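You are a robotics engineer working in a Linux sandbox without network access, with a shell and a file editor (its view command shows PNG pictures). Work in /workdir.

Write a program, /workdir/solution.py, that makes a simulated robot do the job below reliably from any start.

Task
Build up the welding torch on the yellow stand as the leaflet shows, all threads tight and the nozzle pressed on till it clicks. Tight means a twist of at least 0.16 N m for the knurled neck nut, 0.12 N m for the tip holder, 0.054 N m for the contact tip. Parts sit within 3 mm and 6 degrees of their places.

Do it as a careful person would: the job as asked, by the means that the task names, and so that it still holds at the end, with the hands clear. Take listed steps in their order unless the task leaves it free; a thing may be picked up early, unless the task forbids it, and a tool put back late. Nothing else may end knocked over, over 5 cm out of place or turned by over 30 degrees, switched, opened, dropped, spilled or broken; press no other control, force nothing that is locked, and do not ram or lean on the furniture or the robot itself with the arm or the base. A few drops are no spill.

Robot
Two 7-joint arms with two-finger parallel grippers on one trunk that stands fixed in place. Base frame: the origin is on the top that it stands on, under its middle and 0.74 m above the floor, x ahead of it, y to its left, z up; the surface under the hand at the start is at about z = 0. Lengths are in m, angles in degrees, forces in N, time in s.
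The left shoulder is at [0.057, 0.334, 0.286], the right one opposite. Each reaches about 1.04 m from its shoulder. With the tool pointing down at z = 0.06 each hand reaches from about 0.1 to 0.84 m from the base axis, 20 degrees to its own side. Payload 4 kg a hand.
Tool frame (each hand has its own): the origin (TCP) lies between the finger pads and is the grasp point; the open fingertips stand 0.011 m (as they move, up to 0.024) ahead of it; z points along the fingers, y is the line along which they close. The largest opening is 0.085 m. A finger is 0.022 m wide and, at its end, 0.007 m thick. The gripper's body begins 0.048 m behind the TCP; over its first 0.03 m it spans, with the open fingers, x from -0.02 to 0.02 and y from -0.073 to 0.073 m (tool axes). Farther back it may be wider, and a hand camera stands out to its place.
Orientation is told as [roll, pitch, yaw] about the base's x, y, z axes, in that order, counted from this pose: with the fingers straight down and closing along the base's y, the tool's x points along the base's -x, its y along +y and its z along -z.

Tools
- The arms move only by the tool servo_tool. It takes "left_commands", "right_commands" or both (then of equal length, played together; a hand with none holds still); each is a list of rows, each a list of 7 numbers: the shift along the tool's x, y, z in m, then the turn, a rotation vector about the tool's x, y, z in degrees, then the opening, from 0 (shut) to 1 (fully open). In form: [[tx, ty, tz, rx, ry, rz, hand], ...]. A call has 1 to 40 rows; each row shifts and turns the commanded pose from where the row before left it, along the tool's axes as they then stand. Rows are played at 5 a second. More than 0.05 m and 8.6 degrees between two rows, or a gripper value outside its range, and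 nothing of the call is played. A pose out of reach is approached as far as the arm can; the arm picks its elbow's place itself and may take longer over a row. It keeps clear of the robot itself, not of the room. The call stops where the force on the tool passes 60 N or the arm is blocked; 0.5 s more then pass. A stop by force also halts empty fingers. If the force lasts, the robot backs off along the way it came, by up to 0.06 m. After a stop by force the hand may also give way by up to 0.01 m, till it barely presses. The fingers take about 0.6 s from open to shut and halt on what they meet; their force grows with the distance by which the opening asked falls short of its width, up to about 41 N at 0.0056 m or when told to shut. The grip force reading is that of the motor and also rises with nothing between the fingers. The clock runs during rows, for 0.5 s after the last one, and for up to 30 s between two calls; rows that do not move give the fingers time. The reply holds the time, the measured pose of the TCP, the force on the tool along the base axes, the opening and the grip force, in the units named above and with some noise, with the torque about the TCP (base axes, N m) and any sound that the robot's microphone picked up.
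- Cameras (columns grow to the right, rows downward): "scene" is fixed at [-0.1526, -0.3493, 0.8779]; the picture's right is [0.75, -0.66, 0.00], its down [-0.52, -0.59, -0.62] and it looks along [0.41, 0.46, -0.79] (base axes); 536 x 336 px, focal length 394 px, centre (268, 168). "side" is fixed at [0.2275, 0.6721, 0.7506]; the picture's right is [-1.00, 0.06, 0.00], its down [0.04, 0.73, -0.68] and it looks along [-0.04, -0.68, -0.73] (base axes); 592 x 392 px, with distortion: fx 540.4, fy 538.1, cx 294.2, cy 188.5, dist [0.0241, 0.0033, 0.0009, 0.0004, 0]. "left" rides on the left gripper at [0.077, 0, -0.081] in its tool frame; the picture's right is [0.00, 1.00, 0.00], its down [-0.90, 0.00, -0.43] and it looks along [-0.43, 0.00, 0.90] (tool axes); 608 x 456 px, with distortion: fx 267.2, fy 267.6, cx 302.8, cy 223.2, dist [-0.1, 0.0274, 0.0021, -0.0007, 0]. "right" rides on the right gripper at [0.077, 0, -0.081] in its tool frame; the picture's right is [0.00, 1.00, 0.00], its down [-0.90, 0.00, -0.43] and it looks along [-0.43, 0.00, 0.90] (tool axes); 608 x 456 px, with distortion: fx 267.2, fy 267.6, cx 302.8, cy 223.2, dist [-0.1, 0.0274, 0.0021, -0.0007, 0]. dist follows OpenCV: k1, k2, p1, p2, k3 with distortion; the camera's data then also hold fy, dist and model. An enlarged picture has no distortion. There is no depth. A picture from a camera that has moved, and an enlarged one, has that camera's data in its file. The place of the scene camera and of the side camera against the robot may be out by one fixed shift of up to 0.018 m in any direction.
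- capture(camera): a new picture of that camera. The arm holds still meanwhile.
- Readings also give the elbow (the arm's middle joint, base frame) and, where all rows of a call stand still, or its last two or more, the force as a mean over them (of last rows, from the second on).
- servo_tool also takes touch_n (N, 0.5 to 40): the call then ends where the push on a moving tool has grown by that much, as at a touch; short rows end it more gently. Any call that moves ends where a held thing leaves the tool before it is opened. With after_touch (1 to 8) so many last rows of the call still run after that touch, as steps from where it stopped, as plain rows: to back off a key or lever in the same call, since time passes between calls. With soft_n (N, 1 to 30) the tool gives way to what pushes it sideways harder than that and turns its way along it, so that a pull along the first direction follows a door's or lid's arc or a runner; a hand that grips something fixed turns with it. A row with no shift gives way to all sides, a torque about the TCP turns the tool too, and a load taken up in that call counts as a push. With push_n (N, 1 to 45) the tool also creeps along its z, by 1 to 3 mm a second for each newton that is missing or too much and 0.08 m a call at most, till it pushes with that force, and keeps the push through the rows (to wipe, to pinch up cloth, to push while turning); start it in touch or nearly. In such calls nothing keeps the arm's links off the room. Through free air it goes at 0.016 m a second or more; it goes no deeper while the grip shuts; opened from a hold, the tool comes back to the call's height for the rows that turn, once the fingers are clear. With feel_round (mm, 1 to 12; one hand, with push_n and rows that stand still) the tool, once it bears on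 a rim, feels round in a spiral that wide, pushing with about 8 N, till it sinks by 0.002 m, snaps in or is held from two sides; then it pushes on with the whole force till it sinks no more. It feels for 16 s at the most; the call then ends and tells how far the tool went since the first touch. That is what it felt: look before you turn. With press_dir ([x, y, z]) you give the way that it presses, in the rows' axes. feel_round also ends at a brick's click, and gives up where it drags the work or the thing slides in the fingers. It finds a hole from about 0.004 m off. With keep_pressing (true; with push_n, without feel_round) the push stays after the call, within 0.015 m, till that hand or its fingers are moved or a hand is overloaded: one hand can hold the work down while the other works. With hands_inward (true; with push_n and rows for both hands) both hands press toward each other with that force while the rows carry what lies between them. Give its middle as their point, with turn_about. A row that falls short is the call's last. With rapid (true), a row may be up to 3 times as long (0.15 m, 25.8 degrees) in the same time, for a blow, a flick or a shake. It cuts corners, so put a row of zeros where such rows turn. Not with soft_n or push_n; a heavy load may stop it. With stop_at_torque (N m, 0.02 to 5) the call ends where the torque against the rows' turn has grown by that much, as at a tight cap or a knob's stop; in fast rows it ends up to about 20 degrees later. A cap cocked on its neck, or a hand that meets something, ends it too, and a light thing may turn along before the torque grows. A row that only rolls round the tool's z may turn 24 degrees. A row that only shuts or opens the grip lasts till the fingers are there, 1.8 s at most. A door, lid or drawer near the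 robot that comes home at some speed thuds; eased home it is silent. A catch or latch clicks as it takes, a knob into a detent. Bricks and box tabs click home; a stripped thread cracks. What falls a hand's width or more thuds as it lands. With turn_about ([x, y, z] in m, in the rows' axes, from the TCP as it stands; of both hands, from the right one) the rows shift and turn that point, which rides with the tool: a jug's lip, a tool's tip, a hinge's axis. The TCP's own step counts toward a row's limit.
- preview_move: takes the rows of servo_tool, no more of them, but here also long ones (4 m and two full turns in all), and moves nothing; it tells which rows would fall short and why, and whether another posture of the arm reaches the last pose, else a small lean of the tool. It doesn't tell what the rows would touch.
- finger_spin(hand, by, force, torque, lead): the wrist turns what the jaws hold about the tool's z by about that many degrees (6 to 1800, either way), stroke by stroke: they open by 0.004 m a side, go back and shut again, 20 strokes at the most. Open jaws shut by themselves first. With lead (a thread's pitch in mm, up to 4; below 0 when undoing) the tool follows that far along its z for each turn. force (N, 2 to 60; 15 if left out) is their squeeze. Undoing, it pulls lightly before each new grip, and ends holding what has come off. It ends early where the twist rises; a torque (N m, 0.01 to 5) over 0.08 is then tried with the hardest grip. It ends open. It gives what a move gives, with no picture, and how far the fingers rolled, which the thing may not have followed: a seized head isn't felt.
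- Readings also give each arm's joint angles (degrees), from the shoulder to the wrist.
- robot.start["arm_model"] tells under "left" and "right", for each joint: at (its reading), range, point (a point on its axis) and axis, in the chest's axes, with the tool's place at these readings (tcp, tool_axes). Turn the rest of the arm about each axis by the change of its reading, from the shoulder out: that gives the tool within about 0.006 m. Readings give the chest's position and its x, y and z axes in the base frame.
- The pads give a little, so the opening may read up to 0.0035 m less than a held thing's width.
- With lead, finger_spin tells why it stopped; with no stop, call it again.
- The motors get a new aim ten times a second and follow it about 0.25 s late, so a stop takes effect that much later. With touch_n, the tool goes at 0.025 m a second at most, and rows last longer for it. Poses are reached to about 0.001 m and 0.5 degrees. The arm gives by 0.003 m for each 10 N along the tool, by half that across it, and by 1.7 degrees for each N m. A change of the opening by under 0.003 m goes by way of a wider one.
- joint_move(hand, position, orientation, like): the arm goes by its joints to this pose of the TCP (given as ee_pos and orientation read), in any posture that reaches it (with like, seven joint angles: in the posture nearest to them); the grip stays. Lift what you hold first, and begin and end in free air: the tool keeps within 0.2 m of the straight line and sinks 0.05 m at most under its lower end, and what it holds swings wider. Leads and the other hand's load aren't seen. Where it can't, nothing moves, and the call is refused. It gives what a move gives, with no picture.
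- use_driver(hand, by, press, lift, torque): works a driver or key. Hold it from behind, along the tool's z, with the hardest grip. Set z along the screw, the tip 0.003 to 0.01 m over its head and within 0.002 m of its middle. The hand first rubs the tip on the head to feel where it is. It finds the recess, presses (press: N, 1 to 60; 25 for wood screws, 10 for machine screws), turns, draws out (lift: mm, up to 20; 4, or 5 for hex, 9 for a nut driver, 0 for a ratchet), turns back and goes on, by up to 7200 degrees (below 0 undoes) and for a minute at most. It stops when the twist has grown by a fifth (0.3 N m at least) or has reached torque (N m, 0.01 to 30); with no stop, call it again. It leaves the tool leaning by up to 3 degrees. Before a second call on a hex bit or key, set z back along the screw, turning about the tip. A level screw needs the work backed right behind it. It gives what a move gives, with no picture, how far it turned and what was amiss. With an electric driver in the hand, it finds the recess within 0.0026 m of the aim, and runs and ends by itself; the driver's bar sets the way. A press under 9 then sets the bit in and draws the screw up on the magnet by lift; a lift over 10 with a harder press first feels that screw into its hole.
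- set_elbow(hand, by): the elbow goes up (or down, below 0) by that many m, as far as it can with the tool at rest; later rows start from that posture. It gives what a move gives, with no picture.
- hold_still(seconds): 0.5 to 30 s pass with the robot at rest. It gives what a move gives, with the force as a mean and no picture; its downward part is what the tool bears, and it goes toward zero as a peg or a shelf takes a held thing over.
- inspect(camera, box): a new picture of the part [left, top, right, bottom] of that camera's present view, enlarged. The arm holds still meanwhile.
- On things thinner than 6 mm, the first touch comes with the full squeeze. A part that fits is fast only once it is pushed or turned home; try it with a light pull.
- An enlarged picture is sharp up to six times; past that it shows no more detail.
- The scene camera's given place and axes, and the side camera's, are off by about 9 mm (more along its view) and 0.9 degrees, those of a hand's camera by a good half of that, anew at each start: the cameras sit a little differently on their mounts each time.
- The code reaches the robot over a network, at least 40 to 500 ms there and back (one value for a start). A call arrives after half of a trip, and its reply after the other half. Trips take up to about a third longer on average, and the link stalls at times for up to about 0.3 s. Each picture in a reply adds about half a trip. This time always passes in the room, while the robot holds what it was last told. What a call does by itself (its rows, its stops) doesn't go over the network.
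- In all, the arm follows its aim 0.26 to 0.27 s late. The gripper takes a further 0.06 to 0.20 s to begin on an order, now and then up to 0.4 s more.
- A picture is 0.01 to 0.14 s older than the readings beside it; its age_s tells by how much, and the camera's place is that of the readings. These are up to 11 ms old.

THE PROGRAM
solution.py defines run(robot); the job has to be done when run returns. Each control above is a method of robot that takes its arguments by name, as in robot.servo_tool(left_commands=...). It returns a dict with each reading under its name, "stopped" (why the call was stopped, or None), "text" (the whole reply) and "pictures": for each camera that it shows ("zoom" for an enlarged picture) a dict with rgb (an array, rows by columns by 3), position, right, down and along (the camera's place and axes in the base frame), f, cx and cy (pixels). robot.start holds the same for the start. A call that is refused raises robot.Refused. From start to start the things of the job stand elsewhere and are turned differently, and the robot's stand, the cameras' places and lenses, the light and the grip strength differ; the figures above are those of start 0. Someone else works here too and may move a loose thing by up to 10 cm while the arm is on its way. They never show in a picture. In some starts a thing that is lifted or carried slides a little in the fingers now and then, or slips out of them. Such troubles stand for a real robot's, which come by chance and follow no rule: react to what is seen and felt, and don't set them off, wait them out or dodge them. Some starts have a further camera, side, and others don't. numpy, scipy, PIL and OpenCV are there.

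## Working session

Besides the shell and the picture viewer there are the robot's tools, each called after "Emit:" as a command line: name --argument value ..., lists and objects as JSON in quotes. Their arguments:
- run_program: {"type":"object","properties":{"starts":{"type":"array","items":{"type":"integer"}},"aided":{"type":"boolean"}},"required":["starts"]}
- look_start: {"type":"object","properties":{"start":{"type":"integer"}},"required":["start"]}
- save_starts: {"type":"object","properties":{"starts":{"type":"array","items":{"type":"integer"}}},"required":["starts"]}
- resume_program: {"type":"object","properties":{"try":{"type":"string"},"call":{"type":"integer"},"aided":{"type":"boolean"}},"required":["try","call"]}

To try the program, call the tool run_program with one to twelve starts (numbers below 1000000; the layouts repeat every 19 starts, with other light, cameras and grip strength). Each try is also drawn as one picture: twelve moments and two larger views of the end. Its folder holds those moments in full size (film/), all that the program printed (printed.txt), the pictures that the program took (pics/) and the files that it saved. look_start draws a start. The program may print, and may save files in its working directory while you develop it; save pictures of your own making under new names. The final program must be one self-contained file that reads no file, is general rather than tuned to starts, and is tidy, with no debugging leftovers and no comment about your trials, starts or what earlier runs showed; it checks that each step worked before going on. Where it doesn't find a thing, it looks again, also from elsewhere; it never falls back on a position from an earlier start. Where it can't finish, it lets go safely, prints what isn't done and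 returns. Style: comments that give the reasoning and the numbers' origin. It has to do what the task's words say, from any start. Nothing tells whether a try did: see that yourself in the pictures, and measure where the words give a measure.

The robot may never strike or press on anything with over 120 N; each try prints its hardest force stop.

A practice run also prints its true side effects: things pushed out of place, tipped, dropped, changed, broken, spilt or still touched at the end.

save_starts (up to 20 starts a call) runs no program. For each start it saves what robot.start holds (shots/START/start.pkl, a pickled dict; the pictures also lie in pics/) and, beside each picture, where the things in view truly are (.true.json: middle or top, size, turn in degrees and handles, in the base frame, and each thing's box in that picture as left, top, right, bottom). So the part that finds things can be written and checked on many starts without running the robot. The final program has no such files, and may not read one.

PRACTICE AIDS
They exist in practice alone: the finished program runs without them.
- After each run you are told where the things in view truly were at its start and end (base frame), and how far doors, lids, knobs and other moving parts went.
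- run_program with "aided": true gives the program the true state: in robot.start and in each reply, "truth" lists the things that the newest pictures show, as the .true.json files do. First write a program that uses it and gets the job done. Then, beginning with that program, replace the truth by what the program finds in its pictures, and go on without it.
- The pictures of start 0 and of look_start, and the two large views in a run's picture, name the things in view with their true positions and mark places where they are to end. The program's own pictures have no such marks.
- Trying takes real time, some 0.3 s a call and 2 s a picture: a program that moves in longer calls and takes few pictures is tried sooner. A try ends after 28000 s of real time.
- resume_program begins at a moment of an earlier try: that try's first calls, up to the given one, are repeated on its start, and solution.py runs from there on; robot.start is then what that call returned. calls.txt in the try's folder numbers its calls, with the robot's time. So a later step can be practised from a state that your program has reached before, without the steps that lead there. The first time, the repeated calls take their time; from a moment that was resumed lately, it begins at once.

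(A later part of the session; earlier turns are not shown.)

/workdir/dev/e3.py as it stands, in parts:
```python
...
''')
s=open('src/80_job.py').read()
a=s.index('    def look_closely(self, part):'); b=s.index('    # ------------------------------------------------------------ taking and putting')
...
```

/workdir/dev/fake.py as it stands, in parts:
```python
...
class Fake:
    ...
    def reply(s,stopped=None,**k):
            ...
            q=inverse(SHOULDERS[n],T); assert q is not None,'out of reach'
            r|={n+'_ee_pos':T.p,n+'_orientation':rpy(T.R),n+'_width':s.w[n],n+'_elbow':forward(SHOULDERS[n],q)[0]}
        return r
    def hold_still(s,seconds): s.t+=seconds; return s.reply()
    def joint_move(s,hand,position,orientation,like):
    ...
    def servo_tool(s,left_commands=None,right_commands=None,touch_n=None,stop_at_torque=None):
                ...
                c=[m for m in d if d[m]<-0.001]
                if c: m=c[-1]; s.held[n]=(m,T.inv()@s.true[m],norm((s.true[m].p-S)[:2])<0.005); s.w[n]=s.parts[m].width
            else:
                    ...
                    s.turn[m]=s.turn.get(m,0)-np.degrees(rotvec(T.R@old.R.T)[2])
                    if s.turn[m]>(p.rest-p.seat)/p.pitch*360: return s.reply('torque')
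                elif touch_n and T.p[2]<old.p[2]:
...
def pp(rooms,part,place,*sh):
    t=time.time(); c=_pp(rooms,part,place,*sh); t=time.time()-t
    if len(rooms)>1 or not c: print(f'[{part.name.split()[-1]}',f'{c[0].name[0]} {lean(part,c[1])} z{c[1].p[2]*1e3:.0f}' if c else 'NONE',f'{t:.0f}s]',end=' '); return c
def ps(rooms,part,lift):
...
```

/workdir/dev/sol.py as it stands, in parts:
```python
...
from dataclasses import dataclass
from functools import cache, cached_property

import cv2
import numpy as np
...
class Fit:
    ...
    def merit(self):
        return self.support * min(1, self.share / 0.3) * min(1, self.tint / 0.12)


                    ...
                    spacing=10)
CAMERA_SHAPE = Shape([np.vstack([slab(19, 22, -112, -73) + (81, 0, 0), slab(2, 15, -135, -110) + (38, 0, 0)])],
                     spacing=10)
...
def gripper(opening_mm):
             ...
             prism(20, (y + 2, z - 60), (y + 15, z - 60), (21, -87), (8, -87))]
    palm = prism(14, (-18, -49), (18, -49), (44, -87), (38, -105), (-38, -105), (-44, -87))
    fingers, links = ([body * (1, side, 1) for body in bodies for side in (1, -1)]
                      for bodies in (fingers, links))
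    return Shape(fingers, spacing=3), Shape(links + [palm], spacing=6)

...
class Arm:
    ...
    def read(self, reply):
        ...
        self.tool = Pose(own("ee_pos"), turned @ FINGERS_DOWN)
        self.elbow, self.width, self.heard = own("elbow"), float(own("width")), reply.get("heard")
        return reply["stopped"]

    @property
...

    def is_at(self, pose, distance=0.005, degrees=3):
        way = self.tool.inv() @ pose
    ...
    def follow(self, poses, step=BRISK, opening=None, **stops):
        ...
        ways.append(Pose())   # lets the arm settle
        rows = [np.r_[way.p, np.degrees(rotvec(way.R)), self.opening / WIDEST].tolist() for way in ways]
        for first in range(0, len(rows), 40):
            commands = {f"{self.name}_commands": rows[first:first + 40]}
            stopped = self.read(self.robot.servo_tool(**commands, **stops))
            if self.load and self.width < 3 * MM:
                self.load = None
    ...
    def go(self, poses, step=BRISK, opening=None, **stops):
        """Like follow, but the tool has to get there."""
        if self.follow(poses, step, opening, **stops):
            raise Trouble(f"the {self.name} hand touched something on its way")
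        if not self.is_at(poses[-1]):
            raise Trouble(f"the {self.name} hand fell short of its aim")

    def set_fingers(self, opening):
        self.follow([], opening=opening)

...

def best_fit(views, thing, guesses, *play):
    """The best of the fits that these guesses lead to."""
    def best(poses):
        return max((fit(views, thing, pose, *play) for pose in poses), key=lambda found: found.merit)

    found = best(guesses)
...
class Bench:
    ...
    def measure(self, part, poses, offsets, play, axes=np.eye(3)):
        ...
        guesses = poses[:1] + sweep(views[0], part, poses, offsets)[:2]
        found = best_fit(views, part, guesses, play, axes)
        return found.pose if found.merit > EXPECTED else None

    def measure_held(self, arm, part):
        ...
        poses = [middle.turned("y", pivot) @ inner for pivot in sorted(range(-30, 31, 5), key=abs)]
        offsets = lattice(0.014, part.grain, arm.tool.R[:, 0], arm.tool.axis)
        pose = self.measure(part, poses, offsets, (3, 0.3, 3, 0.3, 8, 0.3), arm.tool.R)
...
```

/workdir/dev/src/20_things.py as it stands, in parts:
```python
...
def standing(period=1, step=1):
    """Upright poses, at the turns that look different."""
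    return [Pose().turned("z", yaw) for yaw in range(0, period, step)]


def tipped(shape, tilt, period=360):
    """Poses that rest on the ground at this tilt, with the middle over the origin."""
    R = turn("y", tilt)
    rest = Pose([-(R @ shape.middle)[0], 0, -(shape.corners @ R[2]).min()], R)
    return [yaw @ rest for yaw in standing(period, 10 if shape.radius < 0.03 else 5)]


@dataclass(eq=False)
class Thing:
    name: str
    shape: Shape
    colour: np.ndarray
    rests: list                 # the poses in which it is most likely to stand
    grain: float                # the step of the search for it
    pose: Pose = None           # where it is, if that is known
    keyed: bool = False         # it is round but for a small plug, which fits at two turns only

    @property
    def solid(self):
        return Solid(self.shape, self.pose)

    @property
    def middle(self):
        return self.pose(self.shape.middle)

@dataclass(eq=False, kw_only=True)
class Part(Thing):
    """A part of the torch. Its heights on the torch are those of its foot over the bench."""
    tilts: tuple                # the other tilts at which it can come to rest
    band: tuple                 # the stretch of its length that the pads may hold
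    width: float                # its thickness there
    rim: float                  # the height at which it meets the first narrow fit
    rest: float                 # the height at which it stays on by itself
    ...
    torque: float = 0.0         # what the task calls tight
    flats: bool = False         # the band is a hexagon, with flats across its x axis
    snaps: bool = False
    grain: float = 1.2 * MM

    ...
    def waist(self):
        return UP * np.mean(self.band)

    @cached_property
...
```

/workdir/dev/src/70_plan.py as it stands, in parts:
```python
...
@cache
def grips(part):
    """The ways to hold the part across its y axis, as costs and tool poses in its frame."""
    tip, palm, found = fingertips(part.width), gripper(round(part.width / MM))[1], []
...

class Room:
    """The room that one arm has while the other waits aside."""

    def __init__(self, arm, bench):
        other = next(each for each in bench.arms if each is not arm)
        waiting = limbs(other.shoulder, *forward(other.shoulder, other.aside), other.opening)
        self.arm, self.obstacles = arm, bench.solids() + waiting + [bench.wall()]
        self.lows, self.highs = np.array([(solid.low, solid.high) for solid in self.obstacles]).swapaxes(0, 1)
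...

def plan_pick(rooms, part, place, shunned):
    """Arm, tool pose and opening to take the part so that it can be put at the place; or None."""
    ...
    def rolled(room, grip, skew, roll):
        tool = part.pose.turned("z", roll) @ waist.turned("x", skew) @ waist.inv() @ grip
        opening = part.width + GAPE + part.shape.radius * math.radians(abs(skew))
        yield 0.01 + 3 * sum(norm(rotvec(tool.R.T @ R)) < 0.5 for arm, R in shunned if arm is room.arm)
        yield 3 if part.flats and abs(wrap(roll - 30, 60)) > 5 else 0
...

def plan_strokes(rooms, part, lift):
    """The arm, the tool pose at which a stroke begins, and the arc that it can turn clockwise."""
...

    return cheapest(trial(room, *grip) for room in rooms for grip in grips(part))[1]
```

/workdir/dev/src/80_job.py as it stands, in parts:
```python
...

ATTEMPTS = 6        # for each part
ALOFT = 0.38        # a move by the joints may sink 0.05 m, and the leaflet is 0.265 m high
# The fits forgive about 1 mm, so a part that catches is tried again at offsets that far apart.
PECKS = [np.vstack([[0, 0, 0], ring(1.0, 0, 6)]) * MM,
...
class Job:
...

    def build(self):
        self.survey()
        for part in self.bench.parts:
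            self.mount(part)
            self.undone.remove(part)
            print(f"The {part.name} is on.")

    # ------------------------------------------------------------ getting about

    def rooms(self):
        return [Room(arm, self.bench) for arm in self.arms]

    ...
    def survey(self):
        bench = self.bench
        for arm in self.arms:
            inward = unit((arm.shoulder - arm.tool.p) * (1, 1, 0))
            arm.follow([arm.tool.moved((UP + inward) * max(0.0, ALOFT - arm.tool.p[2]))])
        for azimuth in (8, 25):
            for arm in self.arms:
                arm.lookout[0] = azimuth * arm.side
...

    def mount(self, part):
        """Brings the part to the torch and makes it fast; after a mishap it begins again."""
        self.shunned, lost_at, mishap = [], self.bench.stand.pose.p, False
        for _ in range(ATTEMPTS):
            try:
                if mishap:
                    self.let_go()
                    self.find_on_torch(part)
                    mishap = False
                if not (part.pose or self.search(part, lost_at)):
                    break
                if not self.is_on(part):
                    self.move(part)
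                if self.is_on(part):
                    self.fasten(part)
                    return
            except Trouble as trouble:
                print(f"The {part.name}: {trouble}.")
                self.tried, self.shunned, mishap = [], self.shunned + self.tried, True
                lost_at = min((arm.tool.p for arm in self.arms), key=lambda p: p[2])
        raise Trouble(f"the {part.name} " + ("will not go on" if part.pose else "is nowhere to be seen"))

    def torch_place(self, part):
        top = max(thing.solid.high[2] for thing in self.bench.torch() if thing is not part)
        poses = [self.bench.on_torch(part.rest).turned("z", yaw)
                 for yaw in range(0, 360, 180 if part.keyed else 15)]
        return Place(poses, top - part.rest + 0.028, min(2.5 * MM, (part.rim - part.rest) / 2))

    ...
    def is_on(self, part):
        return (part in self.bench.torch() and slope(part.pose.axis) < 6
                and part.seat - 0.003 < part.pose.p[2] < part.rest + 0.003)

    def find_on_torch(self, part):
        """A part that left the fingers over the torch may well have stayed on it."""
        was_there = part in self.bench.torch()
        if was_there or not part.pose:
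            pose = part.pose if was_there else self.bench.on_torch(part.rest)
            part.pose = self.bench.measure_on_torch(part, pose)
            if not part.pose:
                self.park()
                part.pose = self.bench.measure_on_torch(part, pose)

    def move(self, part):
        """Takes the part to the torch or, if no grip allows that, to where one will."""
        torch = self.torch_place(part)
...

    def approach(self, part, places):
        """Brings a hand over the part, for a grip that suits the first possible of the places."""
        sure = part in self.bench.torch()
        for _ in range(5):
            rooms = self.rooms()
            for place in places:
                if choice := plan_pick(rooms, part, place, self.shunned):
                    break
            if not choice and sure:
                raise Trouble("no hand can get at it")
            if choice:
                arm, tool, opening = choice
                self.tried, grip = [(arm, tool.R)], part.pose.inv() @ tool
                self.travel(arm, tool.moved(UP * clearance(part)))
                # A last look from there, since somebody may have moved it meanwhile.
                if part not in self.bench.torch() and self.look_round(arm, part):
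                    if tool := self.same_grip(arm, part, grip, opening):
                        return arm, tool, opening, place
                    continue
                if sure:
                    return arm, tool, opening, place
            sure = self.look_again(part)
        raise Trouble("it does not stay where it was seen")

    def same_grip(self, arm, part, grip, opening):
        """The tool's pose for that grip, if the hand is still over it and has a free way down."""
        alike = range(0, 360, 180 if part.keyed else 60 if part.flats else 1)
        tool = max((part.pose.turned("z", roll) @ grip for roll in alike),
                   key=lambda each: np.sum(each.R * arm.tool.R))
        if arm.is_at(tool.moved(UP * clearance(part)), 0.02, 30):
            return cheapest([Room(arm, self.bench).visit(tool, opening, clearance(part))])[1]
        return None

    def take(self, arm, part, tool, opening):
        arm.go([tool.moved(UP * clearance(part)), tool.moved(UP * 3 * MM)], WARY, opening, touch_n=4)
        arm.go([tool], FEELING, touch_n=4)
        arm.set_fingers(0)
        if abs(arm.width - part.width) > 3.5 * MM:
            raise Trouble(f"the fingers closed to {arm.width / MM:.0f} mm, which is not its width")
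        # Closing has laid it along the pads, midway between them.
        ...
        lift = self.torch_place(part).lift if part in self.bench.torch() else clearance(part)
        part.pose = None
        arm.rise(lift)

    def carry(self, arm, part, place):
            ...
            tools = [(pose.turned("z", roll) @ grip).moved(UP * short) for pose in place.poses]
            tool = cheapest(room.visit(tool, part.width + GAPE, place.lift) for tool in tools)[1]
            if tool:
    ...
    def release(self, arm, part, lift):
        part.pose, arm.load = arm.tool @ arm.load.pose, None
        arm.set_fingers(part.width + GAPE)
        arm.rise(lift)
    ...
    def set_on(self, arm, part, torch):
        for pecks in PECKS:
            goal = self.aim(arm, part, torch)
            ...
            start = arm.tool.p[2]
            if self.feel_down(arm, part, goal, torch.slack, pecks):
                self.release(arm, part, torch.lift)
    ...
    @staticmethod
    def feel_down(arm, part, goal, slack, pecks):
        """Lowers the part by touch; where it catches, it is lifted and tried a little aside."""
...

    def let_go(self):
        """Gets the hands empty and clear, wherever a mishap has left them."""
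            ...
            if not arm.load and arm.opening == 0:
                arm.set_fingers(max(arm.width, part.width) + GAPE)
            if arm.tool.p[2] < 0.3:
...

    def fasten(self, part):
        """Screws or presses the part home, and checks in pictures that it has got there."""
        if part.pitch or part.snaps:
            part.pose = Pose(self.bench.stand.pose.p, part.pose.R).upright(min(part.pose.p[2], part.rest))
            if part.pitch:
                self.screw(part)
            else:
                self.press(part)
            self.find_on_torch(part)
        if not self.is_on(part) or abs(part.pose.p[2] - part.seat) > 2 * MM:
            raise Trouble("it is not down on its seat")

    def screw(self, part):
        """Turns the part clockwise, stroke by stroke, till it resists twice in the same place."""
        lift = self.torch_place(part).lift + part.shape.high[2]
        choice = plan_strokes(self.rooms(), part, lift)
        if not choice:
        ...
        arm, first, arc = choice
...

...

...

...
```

View /workdir/dev/m.png

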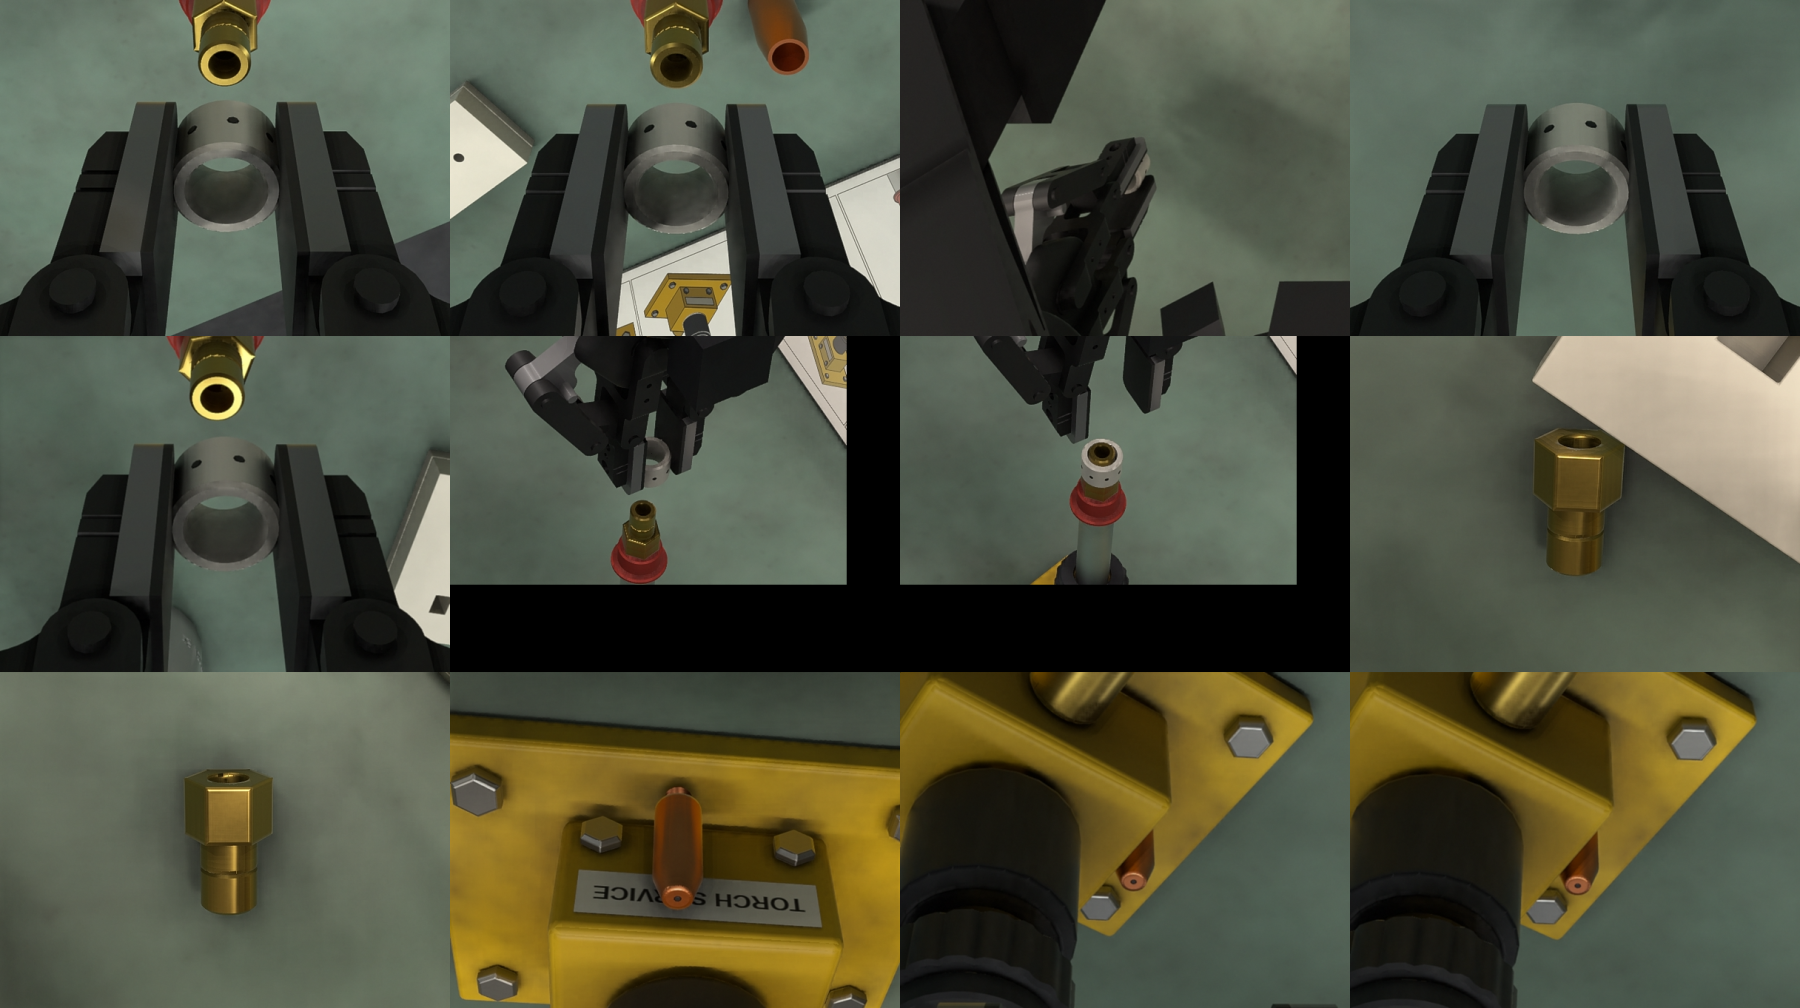

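```bash
cd /workdir/dev; export OMP_NUM_THREADS=1 OPENBLAS_NUM_THREADS=1; cp -r src src_bak_1630; cat > e.py <<'E'
from ed import sub
import re
def between(f,a,b,new):
    s=open('src/'+f).read(); i=s.index(a); j=s.index(b,i) if b else len(s); open('src/'+f,'w').write(s[:i]+new+s[j:])
# ---- things
sub('''@dataclass(eq=False, kw_only=True)
class Part(Thing):''','''class Band(NamedTuple):
    """A stretch of a part's length that the pads may hold, and its thickness there."""

    low: float
    high: float
    width: float


@dataclass(eq=False, kw_only=True)
class Part(Thing):''')
sub('''    band: tuple                 # the stretch of its length that the pads may hold
    width: float                # its thickness there
''','''    band: Band                  # a round stretch, by which it is carried
''')
sub('''    flats: bool = False         # the band is a hexagon, with flats across its x axis
    snaps: bool = False
''','''    flats: Band = None          # a hexagon by which it is turned, with flats across its x axis
    snaps: bool = False
    wound: float = 0.0          # how far it has been turned since it was set on
''')
sub('''        return UP * np.mean(self.band)
''','''        return UP * (self.band.low + self.band.high) / 2

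    @property
    def thread(self):
        """The turn that takes it from where it rests to its seat."""
        return (self.rest - self.seat) / self.pitch * 360
''')
sub('from functools import cache, cached_property\n','from functools import cache, cached_property\nfrom typing import NamedTuple\n')
between('20_things.py','''    return [
        Part("torch neck"''',None,'''    return [
        Part("torch neck", neck, BRASS, standing(), tilts=(92,), band=Band(0.022, 0.087, 0.017),
             rim=0.097, rest=0.083, seat=0.083, keyed=True, grain=2 * MM),
        Part("knurled neck nut", nut, BLACK, standing(), tilts=(90, 180), band=Band(0.002, 0.014, 0.037),
             rim=0.158, rest=0.0925, seat=0.088, pitch=0.0015, torque=0.16),
        Part("insulator", insulator, RED, standing(), tilts=(106, 180), band=Band(0.004, 0.013, 0.021),
             rim=0.193, rest=0.172, seat=0.172),
        Part("tip holder", holder, BRASS, standing(60, 15), tilts=(97, 180), band=Band(0.014, 0.027, 0.012),
             rim=0.193, rest=0.191, seat=0.186, pitch=0.00125, torque=0.12, flats=Band(0.002, 0.012, 0.017)),
        Part("gas diffuser", diffuser, WHITE, standing(), tilts=(90,), band=Band(0.002, 0.013, 0.019),
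             rim=0.214, rest=0.198, seat=0.198),
        Part("contact tip", tip, COPPER, standing(), tilts=(90,), band=Band(0.008, 0.025, 0.010),
             rim=0.214, rest=0.212, seat=0.208, pitch=0.001, torque=0.054),
        Part("gas nozzle", nozzle, COPPER, standing(), tilts=(90, 180), band=Band(0.004, 0.045, 0.026),
             rim=0.212, rest=0.181, seat=0.175, snaps=True, grain=2 * MM),
    ]

''')
# ---- merit
sub('''        return self.support * min(1, self.share / 0.3) * min(1, self.tint / 0.12)
''','''        return self.form * min(1, self.tint / 0.12) + 0.08 * self.tint
''')
sub('''    @property
    def merit(self):''','''    @property
    def form(self):
        return self.support * min(1, self.share / 0.3)

    @property
    def merit(self):''')
sub('''def best_fit(views, thing, guesses, *play):
    """The best of the fits that these guesses lead to."""
    def best(poses):
        return max((fit(views, thing, pose, *play) for pose in poses), key=lambda found: found.merit)
''','''def best_fit(views, thing, guesses, *play, key=lambda found: found.merit):
    """The best of the fits that these guesses lead to."""
    def best(poses):
        return max((fit(views, thing, pose, *play) for pose in poses), key=key)
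''')
sub('''        found = best_fit(views, part, guesses, play, axes)
        return found.pose if found.merit > EXPECTED else None
''','''        # In the hand's shade colours are not to be trusted, so the form alone counts.
        found = best_fit(views, part, guesses, play, axes, key=lambda found: found.form)
        return found.pose if found.form > EXPECTED else None
''')
sub('lattice(0.014, part.grain, arm.tool.R[:, 0], arm.tool.axis)','lattice(slide(part), part.grain, arm.tool.R[:, 0], arm.tool.axis)')
sub('''def best_fit(''','''def slide(part):
    """How far a part can slide in the fingers and still be held."""
    return max(0.014, 0.75 * part.shape.radius)


def best_fit(''')
# ---- arm
sub('''        rows = [np.r_[way.p, np.degrees(rotvec(way.R)), self.opening / WIDEST].tolist() for way in ways]
        for first in range(0, len(rows), 40):
            commands = {f"{self.name}_commands": rows[first:first + 40]}
            stopped = self.read(self.robot.servo_tool(**commands, **stops))
''','''        rows = [np.r_[way.p, np.degrees(rotvec(way.R)), self.opening / WIDEST] for way in ways]
        for some in np.array_split(rows, math.ceil(len(rows) / 40)):
            stopped = self.read(self.robot.servo_tool(**{f"{self.name}_commands": some.tolist()}, **stops))
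''')
sub('''        if self.follow(poses, step, opening, **stops):
            raise Trouble(f"the {self.name} hand touched something on its way")
        if not self.is_at(poses[-1]):
''','''        if self.follow(poses, step, opening, **stops):
            raise Trouble(f"the {self.name} hand touched something on its way")
        # Half a degree of error at the start of a long way puts its end some millimetres off.
        if not self.is_at(poses[-1]) and self.is_at(poses[-1], 0.03, 15):
            self.follow(poses[-1:], WARY, touch_n=4)
        if not self.is_at(poses[-1]):
''')
sub('''        self.elbow, self.width, self.heard = own("elbow"), float(own("width")), reply.get("heard")
''','''        self.elbow, self.width, self.heard = own("elbow"), float(own("width")), reply.get("heard")
        self.force, self.torque = own("wrist_force"), own("torque")
''')
sub('''    def is_at(self, pose''','''    def twist(self, point):
        """The torque on the tool about the vertical through that point."""
        return (self.torque + np.cross(self.tool.p - point, self.force))[2]

    def is_at(self, pose''')
# ---- body
sub('''    palm = prism(14, (-18, -49), (18, -49), (44, -87), (38, -105), (-38, -105), (-44, -87))
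''','')
sub('Shape(links + [palm], spacing=6)','Shape(links + [PALM], spacing=6)')
sub('''CAMERA_SHAPE = Shape(''','''PALM = prism(14, (-18, -49), (18, -49), (44, -87), (38, -105), (-38, -105), (-44, -87))
CAMERA_SHAPE = Shape(''')
# ---- plan
between('70_plan.py','@cache\ndef grips(part):','class Room:','''@cache
def grips(part, band):
    """The ways to hold the part across its y axis, as costs and tool poses in its frame."""
    tip, palm, found = fingertips(band.width), Shape([PALM], spacing=6), []
    pad = np.array([(x, 0, z) for x in (-0.011, 0.011) for z in (tip - 0.038, tip)])
    axis = np.outer(np.arange(band.low, band.high, 0.25 * MM), UP)
    # The pad may reach past the band's lower end where the part has nothing thicker.
    overhangs = (-15, -7) if band == part.band and 2 * part.shape.high[0] < band.width + MM else ()
    for lean, above, beyond in itertools.product(range(-130, 131, 10), (*overhangs, 0, 2, 5, 9, 16, 24, 32, 48),
                                                 (3.5, 7, 11, 14, 17)):
        # The pad ends so many mm above the band's lower end, and so many beyond the part's axis.
        R = FINGERS_DOWN @ turn("y", lean)
        ahead, corners = 1 if lean <= 0 else -1, pad @ R.T
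        grip = Pose([ahead * (beyond * MM - (ahead * corners[:, 0]).max()), 0,
                     band.low + above * MM - corners[:, 2].min()], R)
        # The pad has to bear on a good length of the part even if the hand is 2 mm off.
        lines = grip.inv()(axis + np.array([[[-2 * MM, 0, 0]], [[2 * MM, 0, 0]]]))
        borne = np.all((lines > pad[0]) & (lines < pad[-1]) | [False, True, False], axis=2)
        length = borne.sum(axis=1).min() * 0.25 * MM
        gap = min(Solid(shape, grip).gap(Solid(part.shape), 0.02) for shape in (palm, CAMERA_SHAPE))
        if length >= 3 * MM and gap > 0.008:
            off_centre = abs(lines[borne][:, 0].mean()) / 0.011
            found.append((0.3 + (lean / 30) ** 2 + np.log(min(band.high - band.low, 0.04) / length)
                          + 0.5 * off_centre + max(0.01 * above, -0.2 * above), grip))
    return found


''')
between('70_plan.py','def plan_pick(','def plan_strokes(','''def plan_pick(rooms, part, places, shunned):
    """Arm, tool pose and opening to take the part to the first possible of the places; or None."""
    level = heading(part.pose.R[2].round(3))   # at this roll the fingers close level
    rolled = {level + step * 5: (step % 3 > 0, part.pose.turned("z", level + step * 5)) for step in range(72)}

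    @cache
    def putting(room, place, grip, roll):
        return cheapest(room.visit(pose.turned("z", roll) @ grip, part.band.width + GAPE, place.lift)
                        for pose in place.poses)[0]

    def taking(room, grip, roll, gape):
        """Odd rolls and a narrow opening cost extra, so that only tight spots call them up."""
        odd, pose = rolled[roll]
        yield 0.01 + odd + 3 * (1 - gape / GAPE)
        tool, opening = pose @ grip, part.band.width + gape
        yield 3 * sum(np.sum(tool.R * R) > 2.75 for arm, R in shunned if arm is room.arm)   # within 29 degrees
        yield from room.visit(tool, opening, clearance(part))
        return room.arm, tool, opening

    @cache
    def best_taking(room, grip, rolls):
        return cheapest(taking(room, grip, roll, gape) for roll in rolls for gape in (GAPE, GAPE / 2))

    def trial(room, place, cost, grip, rolls):
        yield cost
        cost, choice = best_taking(room, grip, rolls)
        yield cost
        yield putting(room, place, grip, rolls[0] if part.keyed else 0)
        return (*choice, place)

    # The roll at which it is taken matters for the putting only if the part is keyed.
    options = []
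    for cost, grip in grips(part, part.band):
        rolls = tuple(roll for roll, (_, pose) in rolled.items() if pose.R[2] @ grip.axis < 0.01)
        options += [(cost, grip, some) for some in (zip(rolls[::3]) if part.keyed else [rolls])]
    for place in places:
        if choice := cheapest(trial(room, place, *option) for room in rooms for option in options)[1]:
            return choice
    return None


def plan_roll(rooms, part, stroke):
    """Arm and tool poses for shut fingers to roll a lying part toward more room; or None."""
    waist = part.pose(part.waist)
    top = waist + UP * (part.band.width / 2 + 2 * MM)

    def trial(room, side, flip, lean):
        way = unit(np.cross(part.pose.axis, UP)) * side * stroke
        moved = Solid(part.shape, part.pose.moved(way / 2))
        gain = sum(solid.gap(moved, 0.05) - solid.gap(part.solid, 0.05)
                   for solid in room.obstacles if solid.shape is not part.shape)
        yield 0.1 + (lean / 30) ** 2 + (10 if gain < 0 else 0) + way @ unit(waist - room.arm.shoulder)
        R = turn("z", heading(way) + flip) @ turn("x", lean) @ FINGERS_DOWN
        # The lowest edge of the fingertips is level, and runs along the way.
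        edge = min((R @ (0, y, fingertips(0)) for y in (0, -0.007, 0.007)), key=lambda p: round(p[2], 4))
        tools = [Pose(top - edge, R), Pose(top - edge + way, R)]
        for tool in tools:
            yield from room.without(part).visit(tool, 0, clearance(part))
        return room.arm, *tools

    return cheapest(itertools.starmap(trial, itertools.product(rooms, (1, -1), (0, 180), range(-50, 51, 10))))[1]


''')
sub('''    opening = part.width + GAPE
    stride''','''    band = part.flats or part.band
    opening = band.width + GAPE
    stride''')
sub('for room in rooms for grip in grips(part))[1]','for room in rooms for grip in grips(part, band))[1]')
sub('room.without(part).visit','room.visit')
sub('''        gain = sum(solid.gap(moved, 0.05) - solid.gap(part.solid, 0.05)
                   for solid in room.obstacles if solid.shape is not part.shape)
''','''        gain = sum(solid.gap(moved, 0.05) - solid.gap(part.solid, 0.05) for solid in room.obstacles)
''')
sub('''    """The room that one arm has while the other waits aside."""

    def __init__(self, arm, bench):''','''    """The room that one arm has while the other waits aside; one thing may be left out."""

    def __init__(self, arm, bench, but=None):''')
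sub('bench.solids() + waiting','bench.solids(but) + waiting')
# ---- job
sub('ATTEMPTS = 6 ','ATTEMPTS = 10')
between('80_job.py','# The fits forgive about','@dataclass','''TORQUE_NOISE = 0.02  # the scatter of a single reading, which the robot does not average


def pecks(part, count):
    """Offsets (shift, turn) at which to try a part that catches, the likeliest first.

    The fits forgive about 1 mm and the neck's plug 2 degrees; the aim errs by 0.7 mm and 4 degrees.
    """
    shifts = np.vstack([[0, 0, 0], ring(1.0, 0, 6), ring(1.9, 0, 10)]) * MM
    offsets = itertools.product(shifts, range(-12, 13, 3) if part.keyed else [0])
    return sorted(offsets, key=lambda each: (norm(each[0]) / (0.5 * MM)) ** 2 + (each[1] / 5) ** 2)[:count]


def is_tight(twists, torque):
    """Whether the last three or more readings exceed the torque by more than noise explains."""
    excess = np.minimum((np.array(twists[::-1]) - torque) / TORQUE_NOISE, 3)   # no one spike decides
    return any(excess[:count].sum() > 3 * count ** 0.5 for count in range(3, len(twists) + 1))


''')
sub('''@dataclass
class Place:''','''@dataclass(eq=False)
class Place:''')
sub('''    def build(self):
        self.survey()
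''','''    def build(self):
        for last in (False, False, True):
            try:
                self.survey()
                break
            except Trouble as trouble:
                if last:
                    raise
                print(f"Looking round once more: {trouble}.")
''')
sub('''    def rooms(self):
        return [Room(arm, self.bench) for arm in self.arms]''','''    def rooms(self, but=None):
        return [Room(arm, self.bench, but) for arm in self.arms]''')
sub('''        bench = self.bench
        for arm in self.arms:
            inward = unit((arm.shoulder - arm.tool.p) * (1, 1, 0))
''','''        bench = self.bench
        for camera in bench.cameras:
            camera.mount, camera.calibrated = Pose(), False
        for arm in self.arms:
            inward = unit((arm.shoulder - arm.tool.p) * (1, 1, 0))
''')
between('80_job.py','    def mount(self, part):','    def torch_place','''    def mount(self, part):
        """Brings the part to the torch and makes it fast; after a mishap it begins again."""
        self.shunned, lost_at, mishap = [], self.bench.stand.pose.p, False
        for _ in range(ATTEMPTS):
            try:
                if mishap:
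                    self.let_go()
                    self.find_on_torch(part)
                    mishap = False
                if not (part.pose or self.search(part, lost_at)):
                    break
                if not self.is_on(part):
                    self.move(part)
                if self.is_on(part):
                    self.fasten(part)
                    return
            except (Trouble, self.robot.Refused) as trouble:
                print(f"The {part.name}: {trouble}.")
                self.tried, self.shunned, mishap = [], self.shunned + self.tried, True
                lost_at = min((arm.tool.p for arm in self.arms), key=lambda p: p[2])
        else:
            raise Trouble(f"the {part.name} will not go on")
        raise Trouble(f"the {part.name} is nowhere to be seen")

''')
sub('top - part.rest + 0.028,','top - part.rest + 0.014 + slide(part),')
between('80_job.py','    def find_on_torch','    def move(','''    def find_on_torch(self, part):
        """A part that left the fingers over the torch may well have stayed on it, or on its rim."""
        bench = self.bench
        was_there = part in bench.torch()
        if was_there or not part.pose:
            pose = part.pose if was_there else bench.on_torch(part.rest)
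            part.pose = bench.measure_on_torch(part, pose)
            if not part.pose:
                self.park()
                part.pose = bench.measure_on_torch(part, pose) or bench.measure_on_torch(part, bench.on_torch(part.rim))

''')
between('80_job.py','    def approach(','    def same_grip','''    def approach(self, part, places):
        """Brings a hand over the part, for a grip that suits the first possible of the places."""
        sure = part in self.bench.torch()
        for _ in range(5):
            if choice := plan_pick(self.rooms(), part, places, self.shunned):
                arm, tool, opening, place = choice
                self.tried, grip = [(arm, tool.R)], part.pose.inv() @ tool
                self.travel(arm, tool.moved(UP * clearance(part)))
                # A last look from there, since somebody may have moved it meanwhile.
                if part not in self.bench.torch() and self.look_round(arm, part):
                    if tool := self.same_grip(arm, part, grip, opening):
                        return arm, tool, opening, place
                    continue
                if sure:
                    return choice
            elif sure:
                self.roll_out(part)
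            sure = self.look_again(part)
        raise Trouble("it does not stay where it was seen")

    def roll_out(self, part):
        """Rolls a part that lies against something away from it, under the shut fingertips.

        It goes half as far as they do, so it stays under their 22 mm for a stroke of 18 mm.
        """
        choice = 45 < slope(part.pose.axis) < 135 and plan_roll(self.rooms(but=part), part, 0.018)
        if not choice:
            raise Trouble("no hand can get at it")
        arm, start, end = choice
        self.travel(arm, start.moved(UP * clearance(part)))
        arm.go([start.moved(UP * 5 * MM)], WARY, opening=0, touch_n=4)
        arm.follow([start.moved(-UP * 6 * MM)], FEELING, touch_n=2.5)
        pressed = arm.tool.moved(-UP * 1.5 * MM)
        arm.follow([pressed, pressed.moved(end.p - start.p)], FEELING)
        arm.rise(clearance(part))
        arm.set_fingers(WIDEST)

''')
sub('range(0, 360, 180 if part.keyed else 60 if part.flats else 1)','range(0, 360, 180 if part.keyed else 1)')
sub('''        if abs(arm.width - part.width) > 3.5 * MM:
            raise Trouble(f"the fingers closed''','''        if not arm.holds(part.band):
            raise Trouble(f"the fingers closed''')
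sub('''    def twist(self''','''    def holds(self, band):
        return abs(self.width - band.width) < 3.5 * MM   # so much the pads may give

    def twist(self''')
sub('''        part.pose = None
        arm.rise(lift)
''','''        part.pose, part.wound = None, 0
        arm.rise(lift)
        if not arm.holds(part.band):   # it has slid to a thinner stretch, and hangs that much lower
            self.bench.measure_held(arm, part)
''')
sub('room.visit(tool, part.width + GAPE, place.lift)','room.visit(tool, part.band.width + GAPE, place.lift)')
sub('arm.set_fingers(part.width + GAPE)','arm.set_fingers(part.band.width + GAPE)')
sub('max(arm.width, part.width) + GAPE','max(arm.width, part.band.width) + GAPE')
sub('for pecks in PECKS:','for count in (10, 25):')
sub('torch.slack, pecks):','torch.slack, pecks(part, count)):')
between('80_job.py','    def feel_down(','    def let_go','''    def feel_down(arm, part, goal, slack, offsets):
        """Lowers the part by touch; where it catches, it is lifted and tried at the next offset."""
        def tool_for(pose, foot):
            return pose.moved(UP * (foot - pose.p[2])) @ arm.load.pose.inv()

        def around(pose):
            return [pose.moved(shift).turned("z", spin) for shift, spin in offsets]

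        foot, aims = part.rim + 3 * MM, around(goal)
        if arm.follow([tool_for(goal, foot + 5 * MM)], WARY, touch_n=3):
            return False
        while aims:
            aim, caught = aims.pop(0), foot
            above = tool_for(aim, caught + 2.5 * MM)
            arm.follow([arm.tool.moved(UP * (above.p[2] - arm.tool.p[2])), above], FEELING)
            touched = arm.follow([tool_for(aim, part.rest - 5 * MM)], FEELING, touch_n=2.5)
            foot = arm.tool(arm.load.pose.p)[2]
            if foot < part.rest + slack:
                return touched   # with nothing under it, it has gone down beside the torch
            if foot < caught - 5 * MM:   # past one narrow place, and caught at the next
                aims = around(aim)[1:]
        return False

''')
between('80_job.py','    def fasten(','    def press(','''    def fasten(self, part):
        """Screws or presses the part home, and checks in pictures that it has got there."""
        if part.pitch or part.snaps:
            part.pose = Pose(self.bench.stand.pose.p, part.pose.R).upright(min(part.pose.p[2], part.rest))
            if part.pitch:
                self.screw(part)
            else:
                self.press(part)
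            self.find_on_torch(part)
        if not self.is_on(part) or part.pose.p[2] > part.seat + 2.5 * MM:
            raise Trouble("it is not down on its seat")

    def screw(self, part):
        """Turns the part clockwise, stroke by stroke, till the wrist reads the twist asked for."""
        def height(wound):
            return max(part.rest - wound * part.pitch / 360, part.seat)

        def tools(angles, holding):
            """The tool's poses at those angles along the arc; holding, it follows the thread."""
            return [start.upright(height(part.wound + holding * (a - along))).turned("z", -a) @ grip
                    for a in angles]

        start = part.pose = part.pose.upright(height(part.wound))
        band, lift = part.flats or part.band, self.torch_place(part).lift + part.shape.high[2]
        choice = plan_strokes(self.rooms(), part, lift)
        if not choice:
            raise Trouble("no hand has room to turn it")
        arm, first, arc = choice
        grip, along, twists = start.inv() @ first, 0, []
        self.travel(arm, first.moved(UP * lift))
        arm.go([first.moved(UP * 3 * MM)], WARY, band.width + GAPE, touch_n=4)
        while not is_tight(twists, part.torque):
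            if part.wound > part.thread + 1500:
                part.wound = part.thread
                raise Trouble("it turns without coming tight")
            if along > arc - 4:
                back = (along + 5) % 60 - 5 if part.flats else 0
                arm.go(tools(np.r_[along:back:-8, back], False), opening=band.width + GAPE)
                along = back
            if arm.opening:
                arm.mind_elbow()
                arm.go(tools([along], False))
                arm.set_fingers(0)
            if not arm.holds(band):
                raise Trouble("it is no longer between the fingers")
            if twists:
                # Something resists: on by small steps, with a reading at rest after each.
                enough = twists[-1] > part.torque + 3 * TORQUE_NOISE
                stopped = arm.follow([] if enough else tools([along + 3], True))
            else:
                # The seat is hard and a stop comes late, so the last third of a turn is slow.
                brisk = min(arc - along, part.thread - 120 - part.wound)
                span, pace = (brisk, 8) if brisk > 8 else (min(arc - along, 95), 2.5)
                angles = along + np.linspace(0, span, math.ceil(span / pace) + 1)[1:]
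                stopped = arm.follow(tools(angles, True), stop_at_torque=0.1)
            gain = (heading(first.R[:, 1]) - heading(arm.tool.R[:, 1]) - along + 20) % 360 - 20
            part.wound, along = part.wound + gain, along + gain
            part.pose = start.upright(height(part.wound)).turned("z", -along)
            twists.append(arm.twist(start.p))
            # A stop eases the hand, so five steps follow it before the thread counts as free.
            if not stopped and len(twists) not in range(2, 6) and np.mean(twists[-3:]) < 2 * TORQUE_NOISE:
                twists = []
        print(f"The {part.name} holds a twist of {np.mean(twists[-3:]):.2f} N m.")
        arm.go(tools(np.r_[along:0:-8, 0], False), opening=band.width + GAPE)
        arm.rise(lift)

''')
sub('part.seat - 0.003 < part.pose.p[2]','part.seat - 0.004 < part.pose.p[2]')
E
python e.py; grep -n "part.width\|\.width" src/*.py | grep -v "band.width\|arm.width\|self.width"; ./mk.sh
python - <<'E'
s=open('/workdir/dev/fake.py').read()
s=s.replace("r|={n+'_ee_pos'","r|={n+'_wrist_force':[0,0,0],n+'_torque':[0,0,s.tq(n)],n+'_ee_pos'")
s=s.replace("    def hold_still(","    def tq(s,n):\n        if n not in s.held or not s.held[n][2]: return 0\n        m=s.held[n][0]; return max(0,s.turn.get(m,0)-s.parts[m].thread)*0.02\n    def hold_still(")
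s=s.replace("s.w[n]=s.parts[m].width","s.w[n]=((s.held[n][2] and s.parts[m].flats) or s.parts[m].band).width")
s=s.replace("if s.turn[m]>(p.rest","if stop_at_torque and s.turn[m]>(p.rest")
s=s.replace("z{c[1].p[2]*1e3:.0f}'","z{c[1].p[2]*1e3:.0f}'+' narrow'*bool(c[2]<part.band.width+.009)+' P'*place.index(c[3])")
open('/workdir/dev/fake.py','w').write(s)
E
(python fake.py 0 9 10 > f1.txt 2>&1 &  python fake.py 2 14 3 > f2.txt 2>&1; wait); cat f1.txt f2.txt
```

```text
## 0 [neck l 10 z82 9s] [nut l 30 z27 8s] <l -20 arc 285 6s> 
   The knurled neck nut holds a twist of 0.21 N m. [insulator r 0 z30 1s] [holder l 0 z41 1s] <r -10 arc 300 0s> 
   The tip holder holds a twist of 0.21 N m. [diffuser r 0 z28 1s] [tip l -20 z45 13s] <r 0 arc 285 0s> 
   The contact tip holds a twist of 0.11 N m. [nozzle r 10 z30 6s] 
   The torch is built up. lrllllrrrrss sim 815 calls 222 pics 66 cpu 48
## 9 [neck r 30 z83 4s] [nut r -30 z27 11s] <r -20 arc 300 6s> 
   The knurled neck nut holds a twist of 0.22 N m. [insulator r 0 z30 1s] [holder r 0 z41 0s] <r 0 arc 240 1s> 
   The tip holder holds a twist of 0.16 N m. [diffuser r 10 z30 1s] [tip NONE 6s] [tip NONE 6s] 
   The contact tip: no hand can get at it. [tip NONE 6s] [tip NONE 6s] 
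   The contact tip: no hand can get at it. [tip NONE 6s] [tip NONE 6s] 
   The contact tip: no hand can get at it. [tip NONE 6s] [tip NONE 6s] 
   The contact tip: no hand can get at it. [tip NONE 6s] [tip NONE 6s] 
   The contact tip: no hand can get at it. [tip NONE 6s] [tip NONE 6s] 
   The contact tip: no hand can get at it. [tip NONE 6s] [tip NONE 6s] 
   The contact tip: no hand can get at it. [tip NONE 6s] [tip NONE 6s] 
   The contact tip: no hand can get at it. [tip NONE 6s] [tip NONE 6s] 
   The contact tip: no hand can get at it. [tip NONE 6s] [tip NONE 6s] 
   The contact tip: no hand can get at it. 
   Giving up: the contact tip will not go on. Not done: contact tip, gas nozzle lrllllrrrrss sim 552 calls 168 pics 62 cpu 152
## 10 [neck r 0 z80 5s] [nut r -30 z27 9s] <r -30 arc 270 4s> 
   The knurled neck nut holds a twist of 0.22 N m. [insulator l -10 z30 3s] [holder r 0 z39 0s] <r 0 arc 240 1s> 
   The tip holder holds a twist of 0.21 N m. [diffuser r 0 z28 1s] [tip r 60 z28 6s] <r 0 arc 270 0s> 
   The contact tip holds a twist of 0.10 N m. [nozzle r 10 z32 18s] 
   The torch is built up. lrllllrrrrss sim 738 calls 214 pics 66 cpu 49
## 2 [neck r 0 z80 7s] [nut r -40 z27 8s] <r -30 arc 270 4s> 
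   The knurled neck nut holds a twist of 0.22 N m. [insulator r -10 z30 1s] [holder r 0 z39 1s] <r -10 arc 300 0s> 
   The tip holder holds a twist of 0.16 N m. [diffuser r 10 z30 2s] [tip r -20 z45 22s] <r 0 arc 270 0s> 
   The contact tip holds a twist of 0.10 N m. [nozzle r 10 z30 22s] 
   The torch is built up. lrlrrrrss sim 704 calls 203 pics 63 cpu 70
## 14 [neck r 30 z61 2s] [nut r 30 z27 5s] <r -20 arc 300 5s> 
   The knurled neck nut holds a twist of 0.21 N m. [insulator r 0 z30 1s] [holder r 0 z39 1s] <r 0 arc 240 1s> 
   The tip holder holds a twist of 0.16 N m. [diffuser r 0 z28 1s] [tip NONE 6s] [tip NONE 6s] 
   The contact tip: no hand can get at it. [tip NONE 6s] [tip NONE 6s] 
   The contact tip: no hand can get at it. [tip NONE 6s] [tip NONE 6s] 
   The contact tip: no hand can get at it. [tip NONE 6s] [tip NONE 6s] 
   The contact tip: no hand can get at it. [tip NONE 6s] [tip NONE 6s] 
   The contact tip: no hand can get at it. [tip NONE 6s] [tip NONE 6s] 
   The contact tip: no hand can get at it. [tip NONE 6s] [tip NONE 6s] 
   The contact tip: no hand can get at it. [tip NONE 6s] [tip NONE 6s] 
   The contact tip: no hand can get at it. [tip NONE 6s] [tip NONE 6s] 
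   The contact tip: no hand can get at it. [tip NONE 6s] [tip NONE 6s] 
   The contact tip: no hand can get at it. 
   Giving up: the contact tip will not go on. Not done: contact tip, gas nozzle lrlllrrrrss sim 551 calls 166 pics 61 cpu 142
## 3 [neck r -10 z82 6s] [nut r -30 z27 9s] <r -30 arc 165 5s> 
   The knurled neck nut holds a twist of 0.21 N m. [insulator r -10 z30 1s] [holder r 0 z39 0s] <r 0 arc 240 1s> 
   The tip holder holds a twist of 0.21 N m. [diffuser r -10 z30 3s] [tip r -10 z34 1s] <r 0 arc 285 0s> 
   The contact tip holds a twist of 0.10 N m. [nozzle r 0 z33 6s] 
   The torch is built up. lrllllrrrrss sim 741 calls 219 pics 66 cpu 34
```

```bash
cd /workdir/dev; export OMP_NUM_THREADS=1 OPENBLAS_NUM_THREADS=1; cat > a.py <<'E'
from fake import *
for k in (9,10,13,14,18):
    F=Fake(k); B=F.true['nylon block']; T=F.true['contact tip']; N=F.true['torch neck']; L=B.inv()@T
    print(k,'stand',F.true['stand'].p,round(heading(F.true['stand'].R[:,0])),'block',B.p,round(heading(B.R[:,0])),'tip',T.p,'in block',L.p,L.axis,'neck',B.inv()(N.p), [truth(j).get('contact tip') and (truth(j)['contact tip']['centre'],truth(j)['contact tip']['tilt']) for j in (k,k+19)])
E
python a.py; ls ../runs/018_start9/pics | tail -5;  ls ../runs/018_start14/pics | tail -5; grep -h "tip" ../runs/018_start{9,14}/printed.txt | head
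```

```text
9 stand [ 0.5261 -0.1063  0.    ] 0 block [ 0.805  -0.1125  0.    ] -1 tip [ 0.8605 -0.0806  0.005 ] in block [0.0549 0.0329 0.005 ] [-0.5446  0.8387  0.    ] neck [0.03 0.   0.01] [([0.852, -0.067, 0.005], 90), ([0.852, -0.067, 0.005], 90)]
10 stand [ 0.4073 -0.1033  0.    ] 0 block [ 0.684 -0.17   0.   ] -9 tip [ 0.504  -0.0649  0.005 ] in block [-0.1942  0.0757  0.005 ] [0.3584 0.9336 0.    ] neck [ 0.0294 -0.0004  0.01  ] [([0.512, -0.051, 0.005], 90), ([0.512, -0.051, 0.005], 90)]
13 stand [ 0.4223 -0.1152  0.    ] 0 block [ 0.693 -0.062  0.   ] 11 tip [ 0.825 -0.078  0.   ] in block [ 0.1265 -0.0409  0.    ] [0. 0. 1.] neck [ 0.0294 -0.0006  0.01  ] [([0.825, -0.078, 0.016], 0), ([0.825, -0.078, 0.016], 0)]
14 stand [ 0.5391 -0.11    0.    ] 0 block [ 0.8572 -0.1622  0.    ] 22 tip [ 0.864 -0.201  0.   ] in block [-0.0082 -0.0385  0.    ] [0. 0. 1.] neck [0.03 0.   0.01] [([0.864, -0.201, 0.016], 0), ([0.864, -0.201, 0.016], 0)]
18 stand [ 0.5597 -0.0912  0.    ] 0 block [ 0.8552 -0.1971  0.    ] 6 tip [ 0.918 -0.027  0.   ] in block [0.0803 0.1626 0.    ] [0. 0. 1.] neck [0.03 0.   0.01] [([0.918, -0.027, 0.016], 0), ([0.918, -0.027, 0.016], 0)]
085_zoom.png
087_zoom.json
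087_zoom.png
088_zoom.json
088_zoom.png
072_zoom.png
073_zoom.json
073_zoom.png
074_zoom.json
074_zoom.png
 #54 t96 reco tip si NO s0.58 sh1.00 c0.02 alt0.04 [0.321  0.0055 0.005 ] tilt90.0 err [-531.    72.5    0. ] T90 0.4s
 #55 t96 reco tip sc NO s0.43 sh0.87 c0.33 alt0.34 [ 0.8612 -0.0778  0.016 ] tilt0.0 err [  9.2 -10.8  11. ] T90 0.3s
 #56 t96 reco tip si NO s0.57 sh1.00 c0.01 alt0.03 [0.3205 0.006  0.005 ] tilt90.0 err [-531.5   73.     0. ] T90 0.4s
 #57 t96 reco tip si NO s0.54 sh1.00 c0.01 alt0.02 [0.3177 0.001  0.005 ] tilt90.0 err [-534.3   68.     0. ] T90 0.4s
 #58 t96 reco tip si NO s0.45 sh1.00 c0.02 alt0.00 [ 0.4574 -0.1206  0.005 ] tilt90.0 err [-394.6  -53.6    0. ] T90 0.4s
 #59 t96 reco tip le NO s0.44 sh1.00 c0.01 alt0.02 [ 0.3392 -0.0035  0.005 ] tilt90.0 err [-512.8   63.5    0. ] T90 0.5s
 #68 t108 reco tip si NO s0.51 sh0.76 c0.02 alt0.06 [0.3219 0.0051 0.005 ] tilt90.0 err [-530.1   72.1    0. ] T90 0.3s
 #69 t108 reco tip sc NO s0.42 sh0.88 c0.33 alt0.33 [ 0.8612 -0.0778  0.016 ] tilt0.0 err [  9.2 -10.8  11. ] T90 0.3s
 #70 t108 reco tip si NO s0.46 sh1.00 c0.02 alt0.00 [ 0.4574 -0.1207  0.005 ] tilt90.0 err [-394.6  -53.7    0. ] T90 0.4s
 #71 t108 reco tip le NO s0.51 sh0.82 c0.04 alt0.10 [ 0.4952 -0.1424  0.0146] tilt90.0 err [-356.8  -75.4    9.6] T90 4.1s
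```

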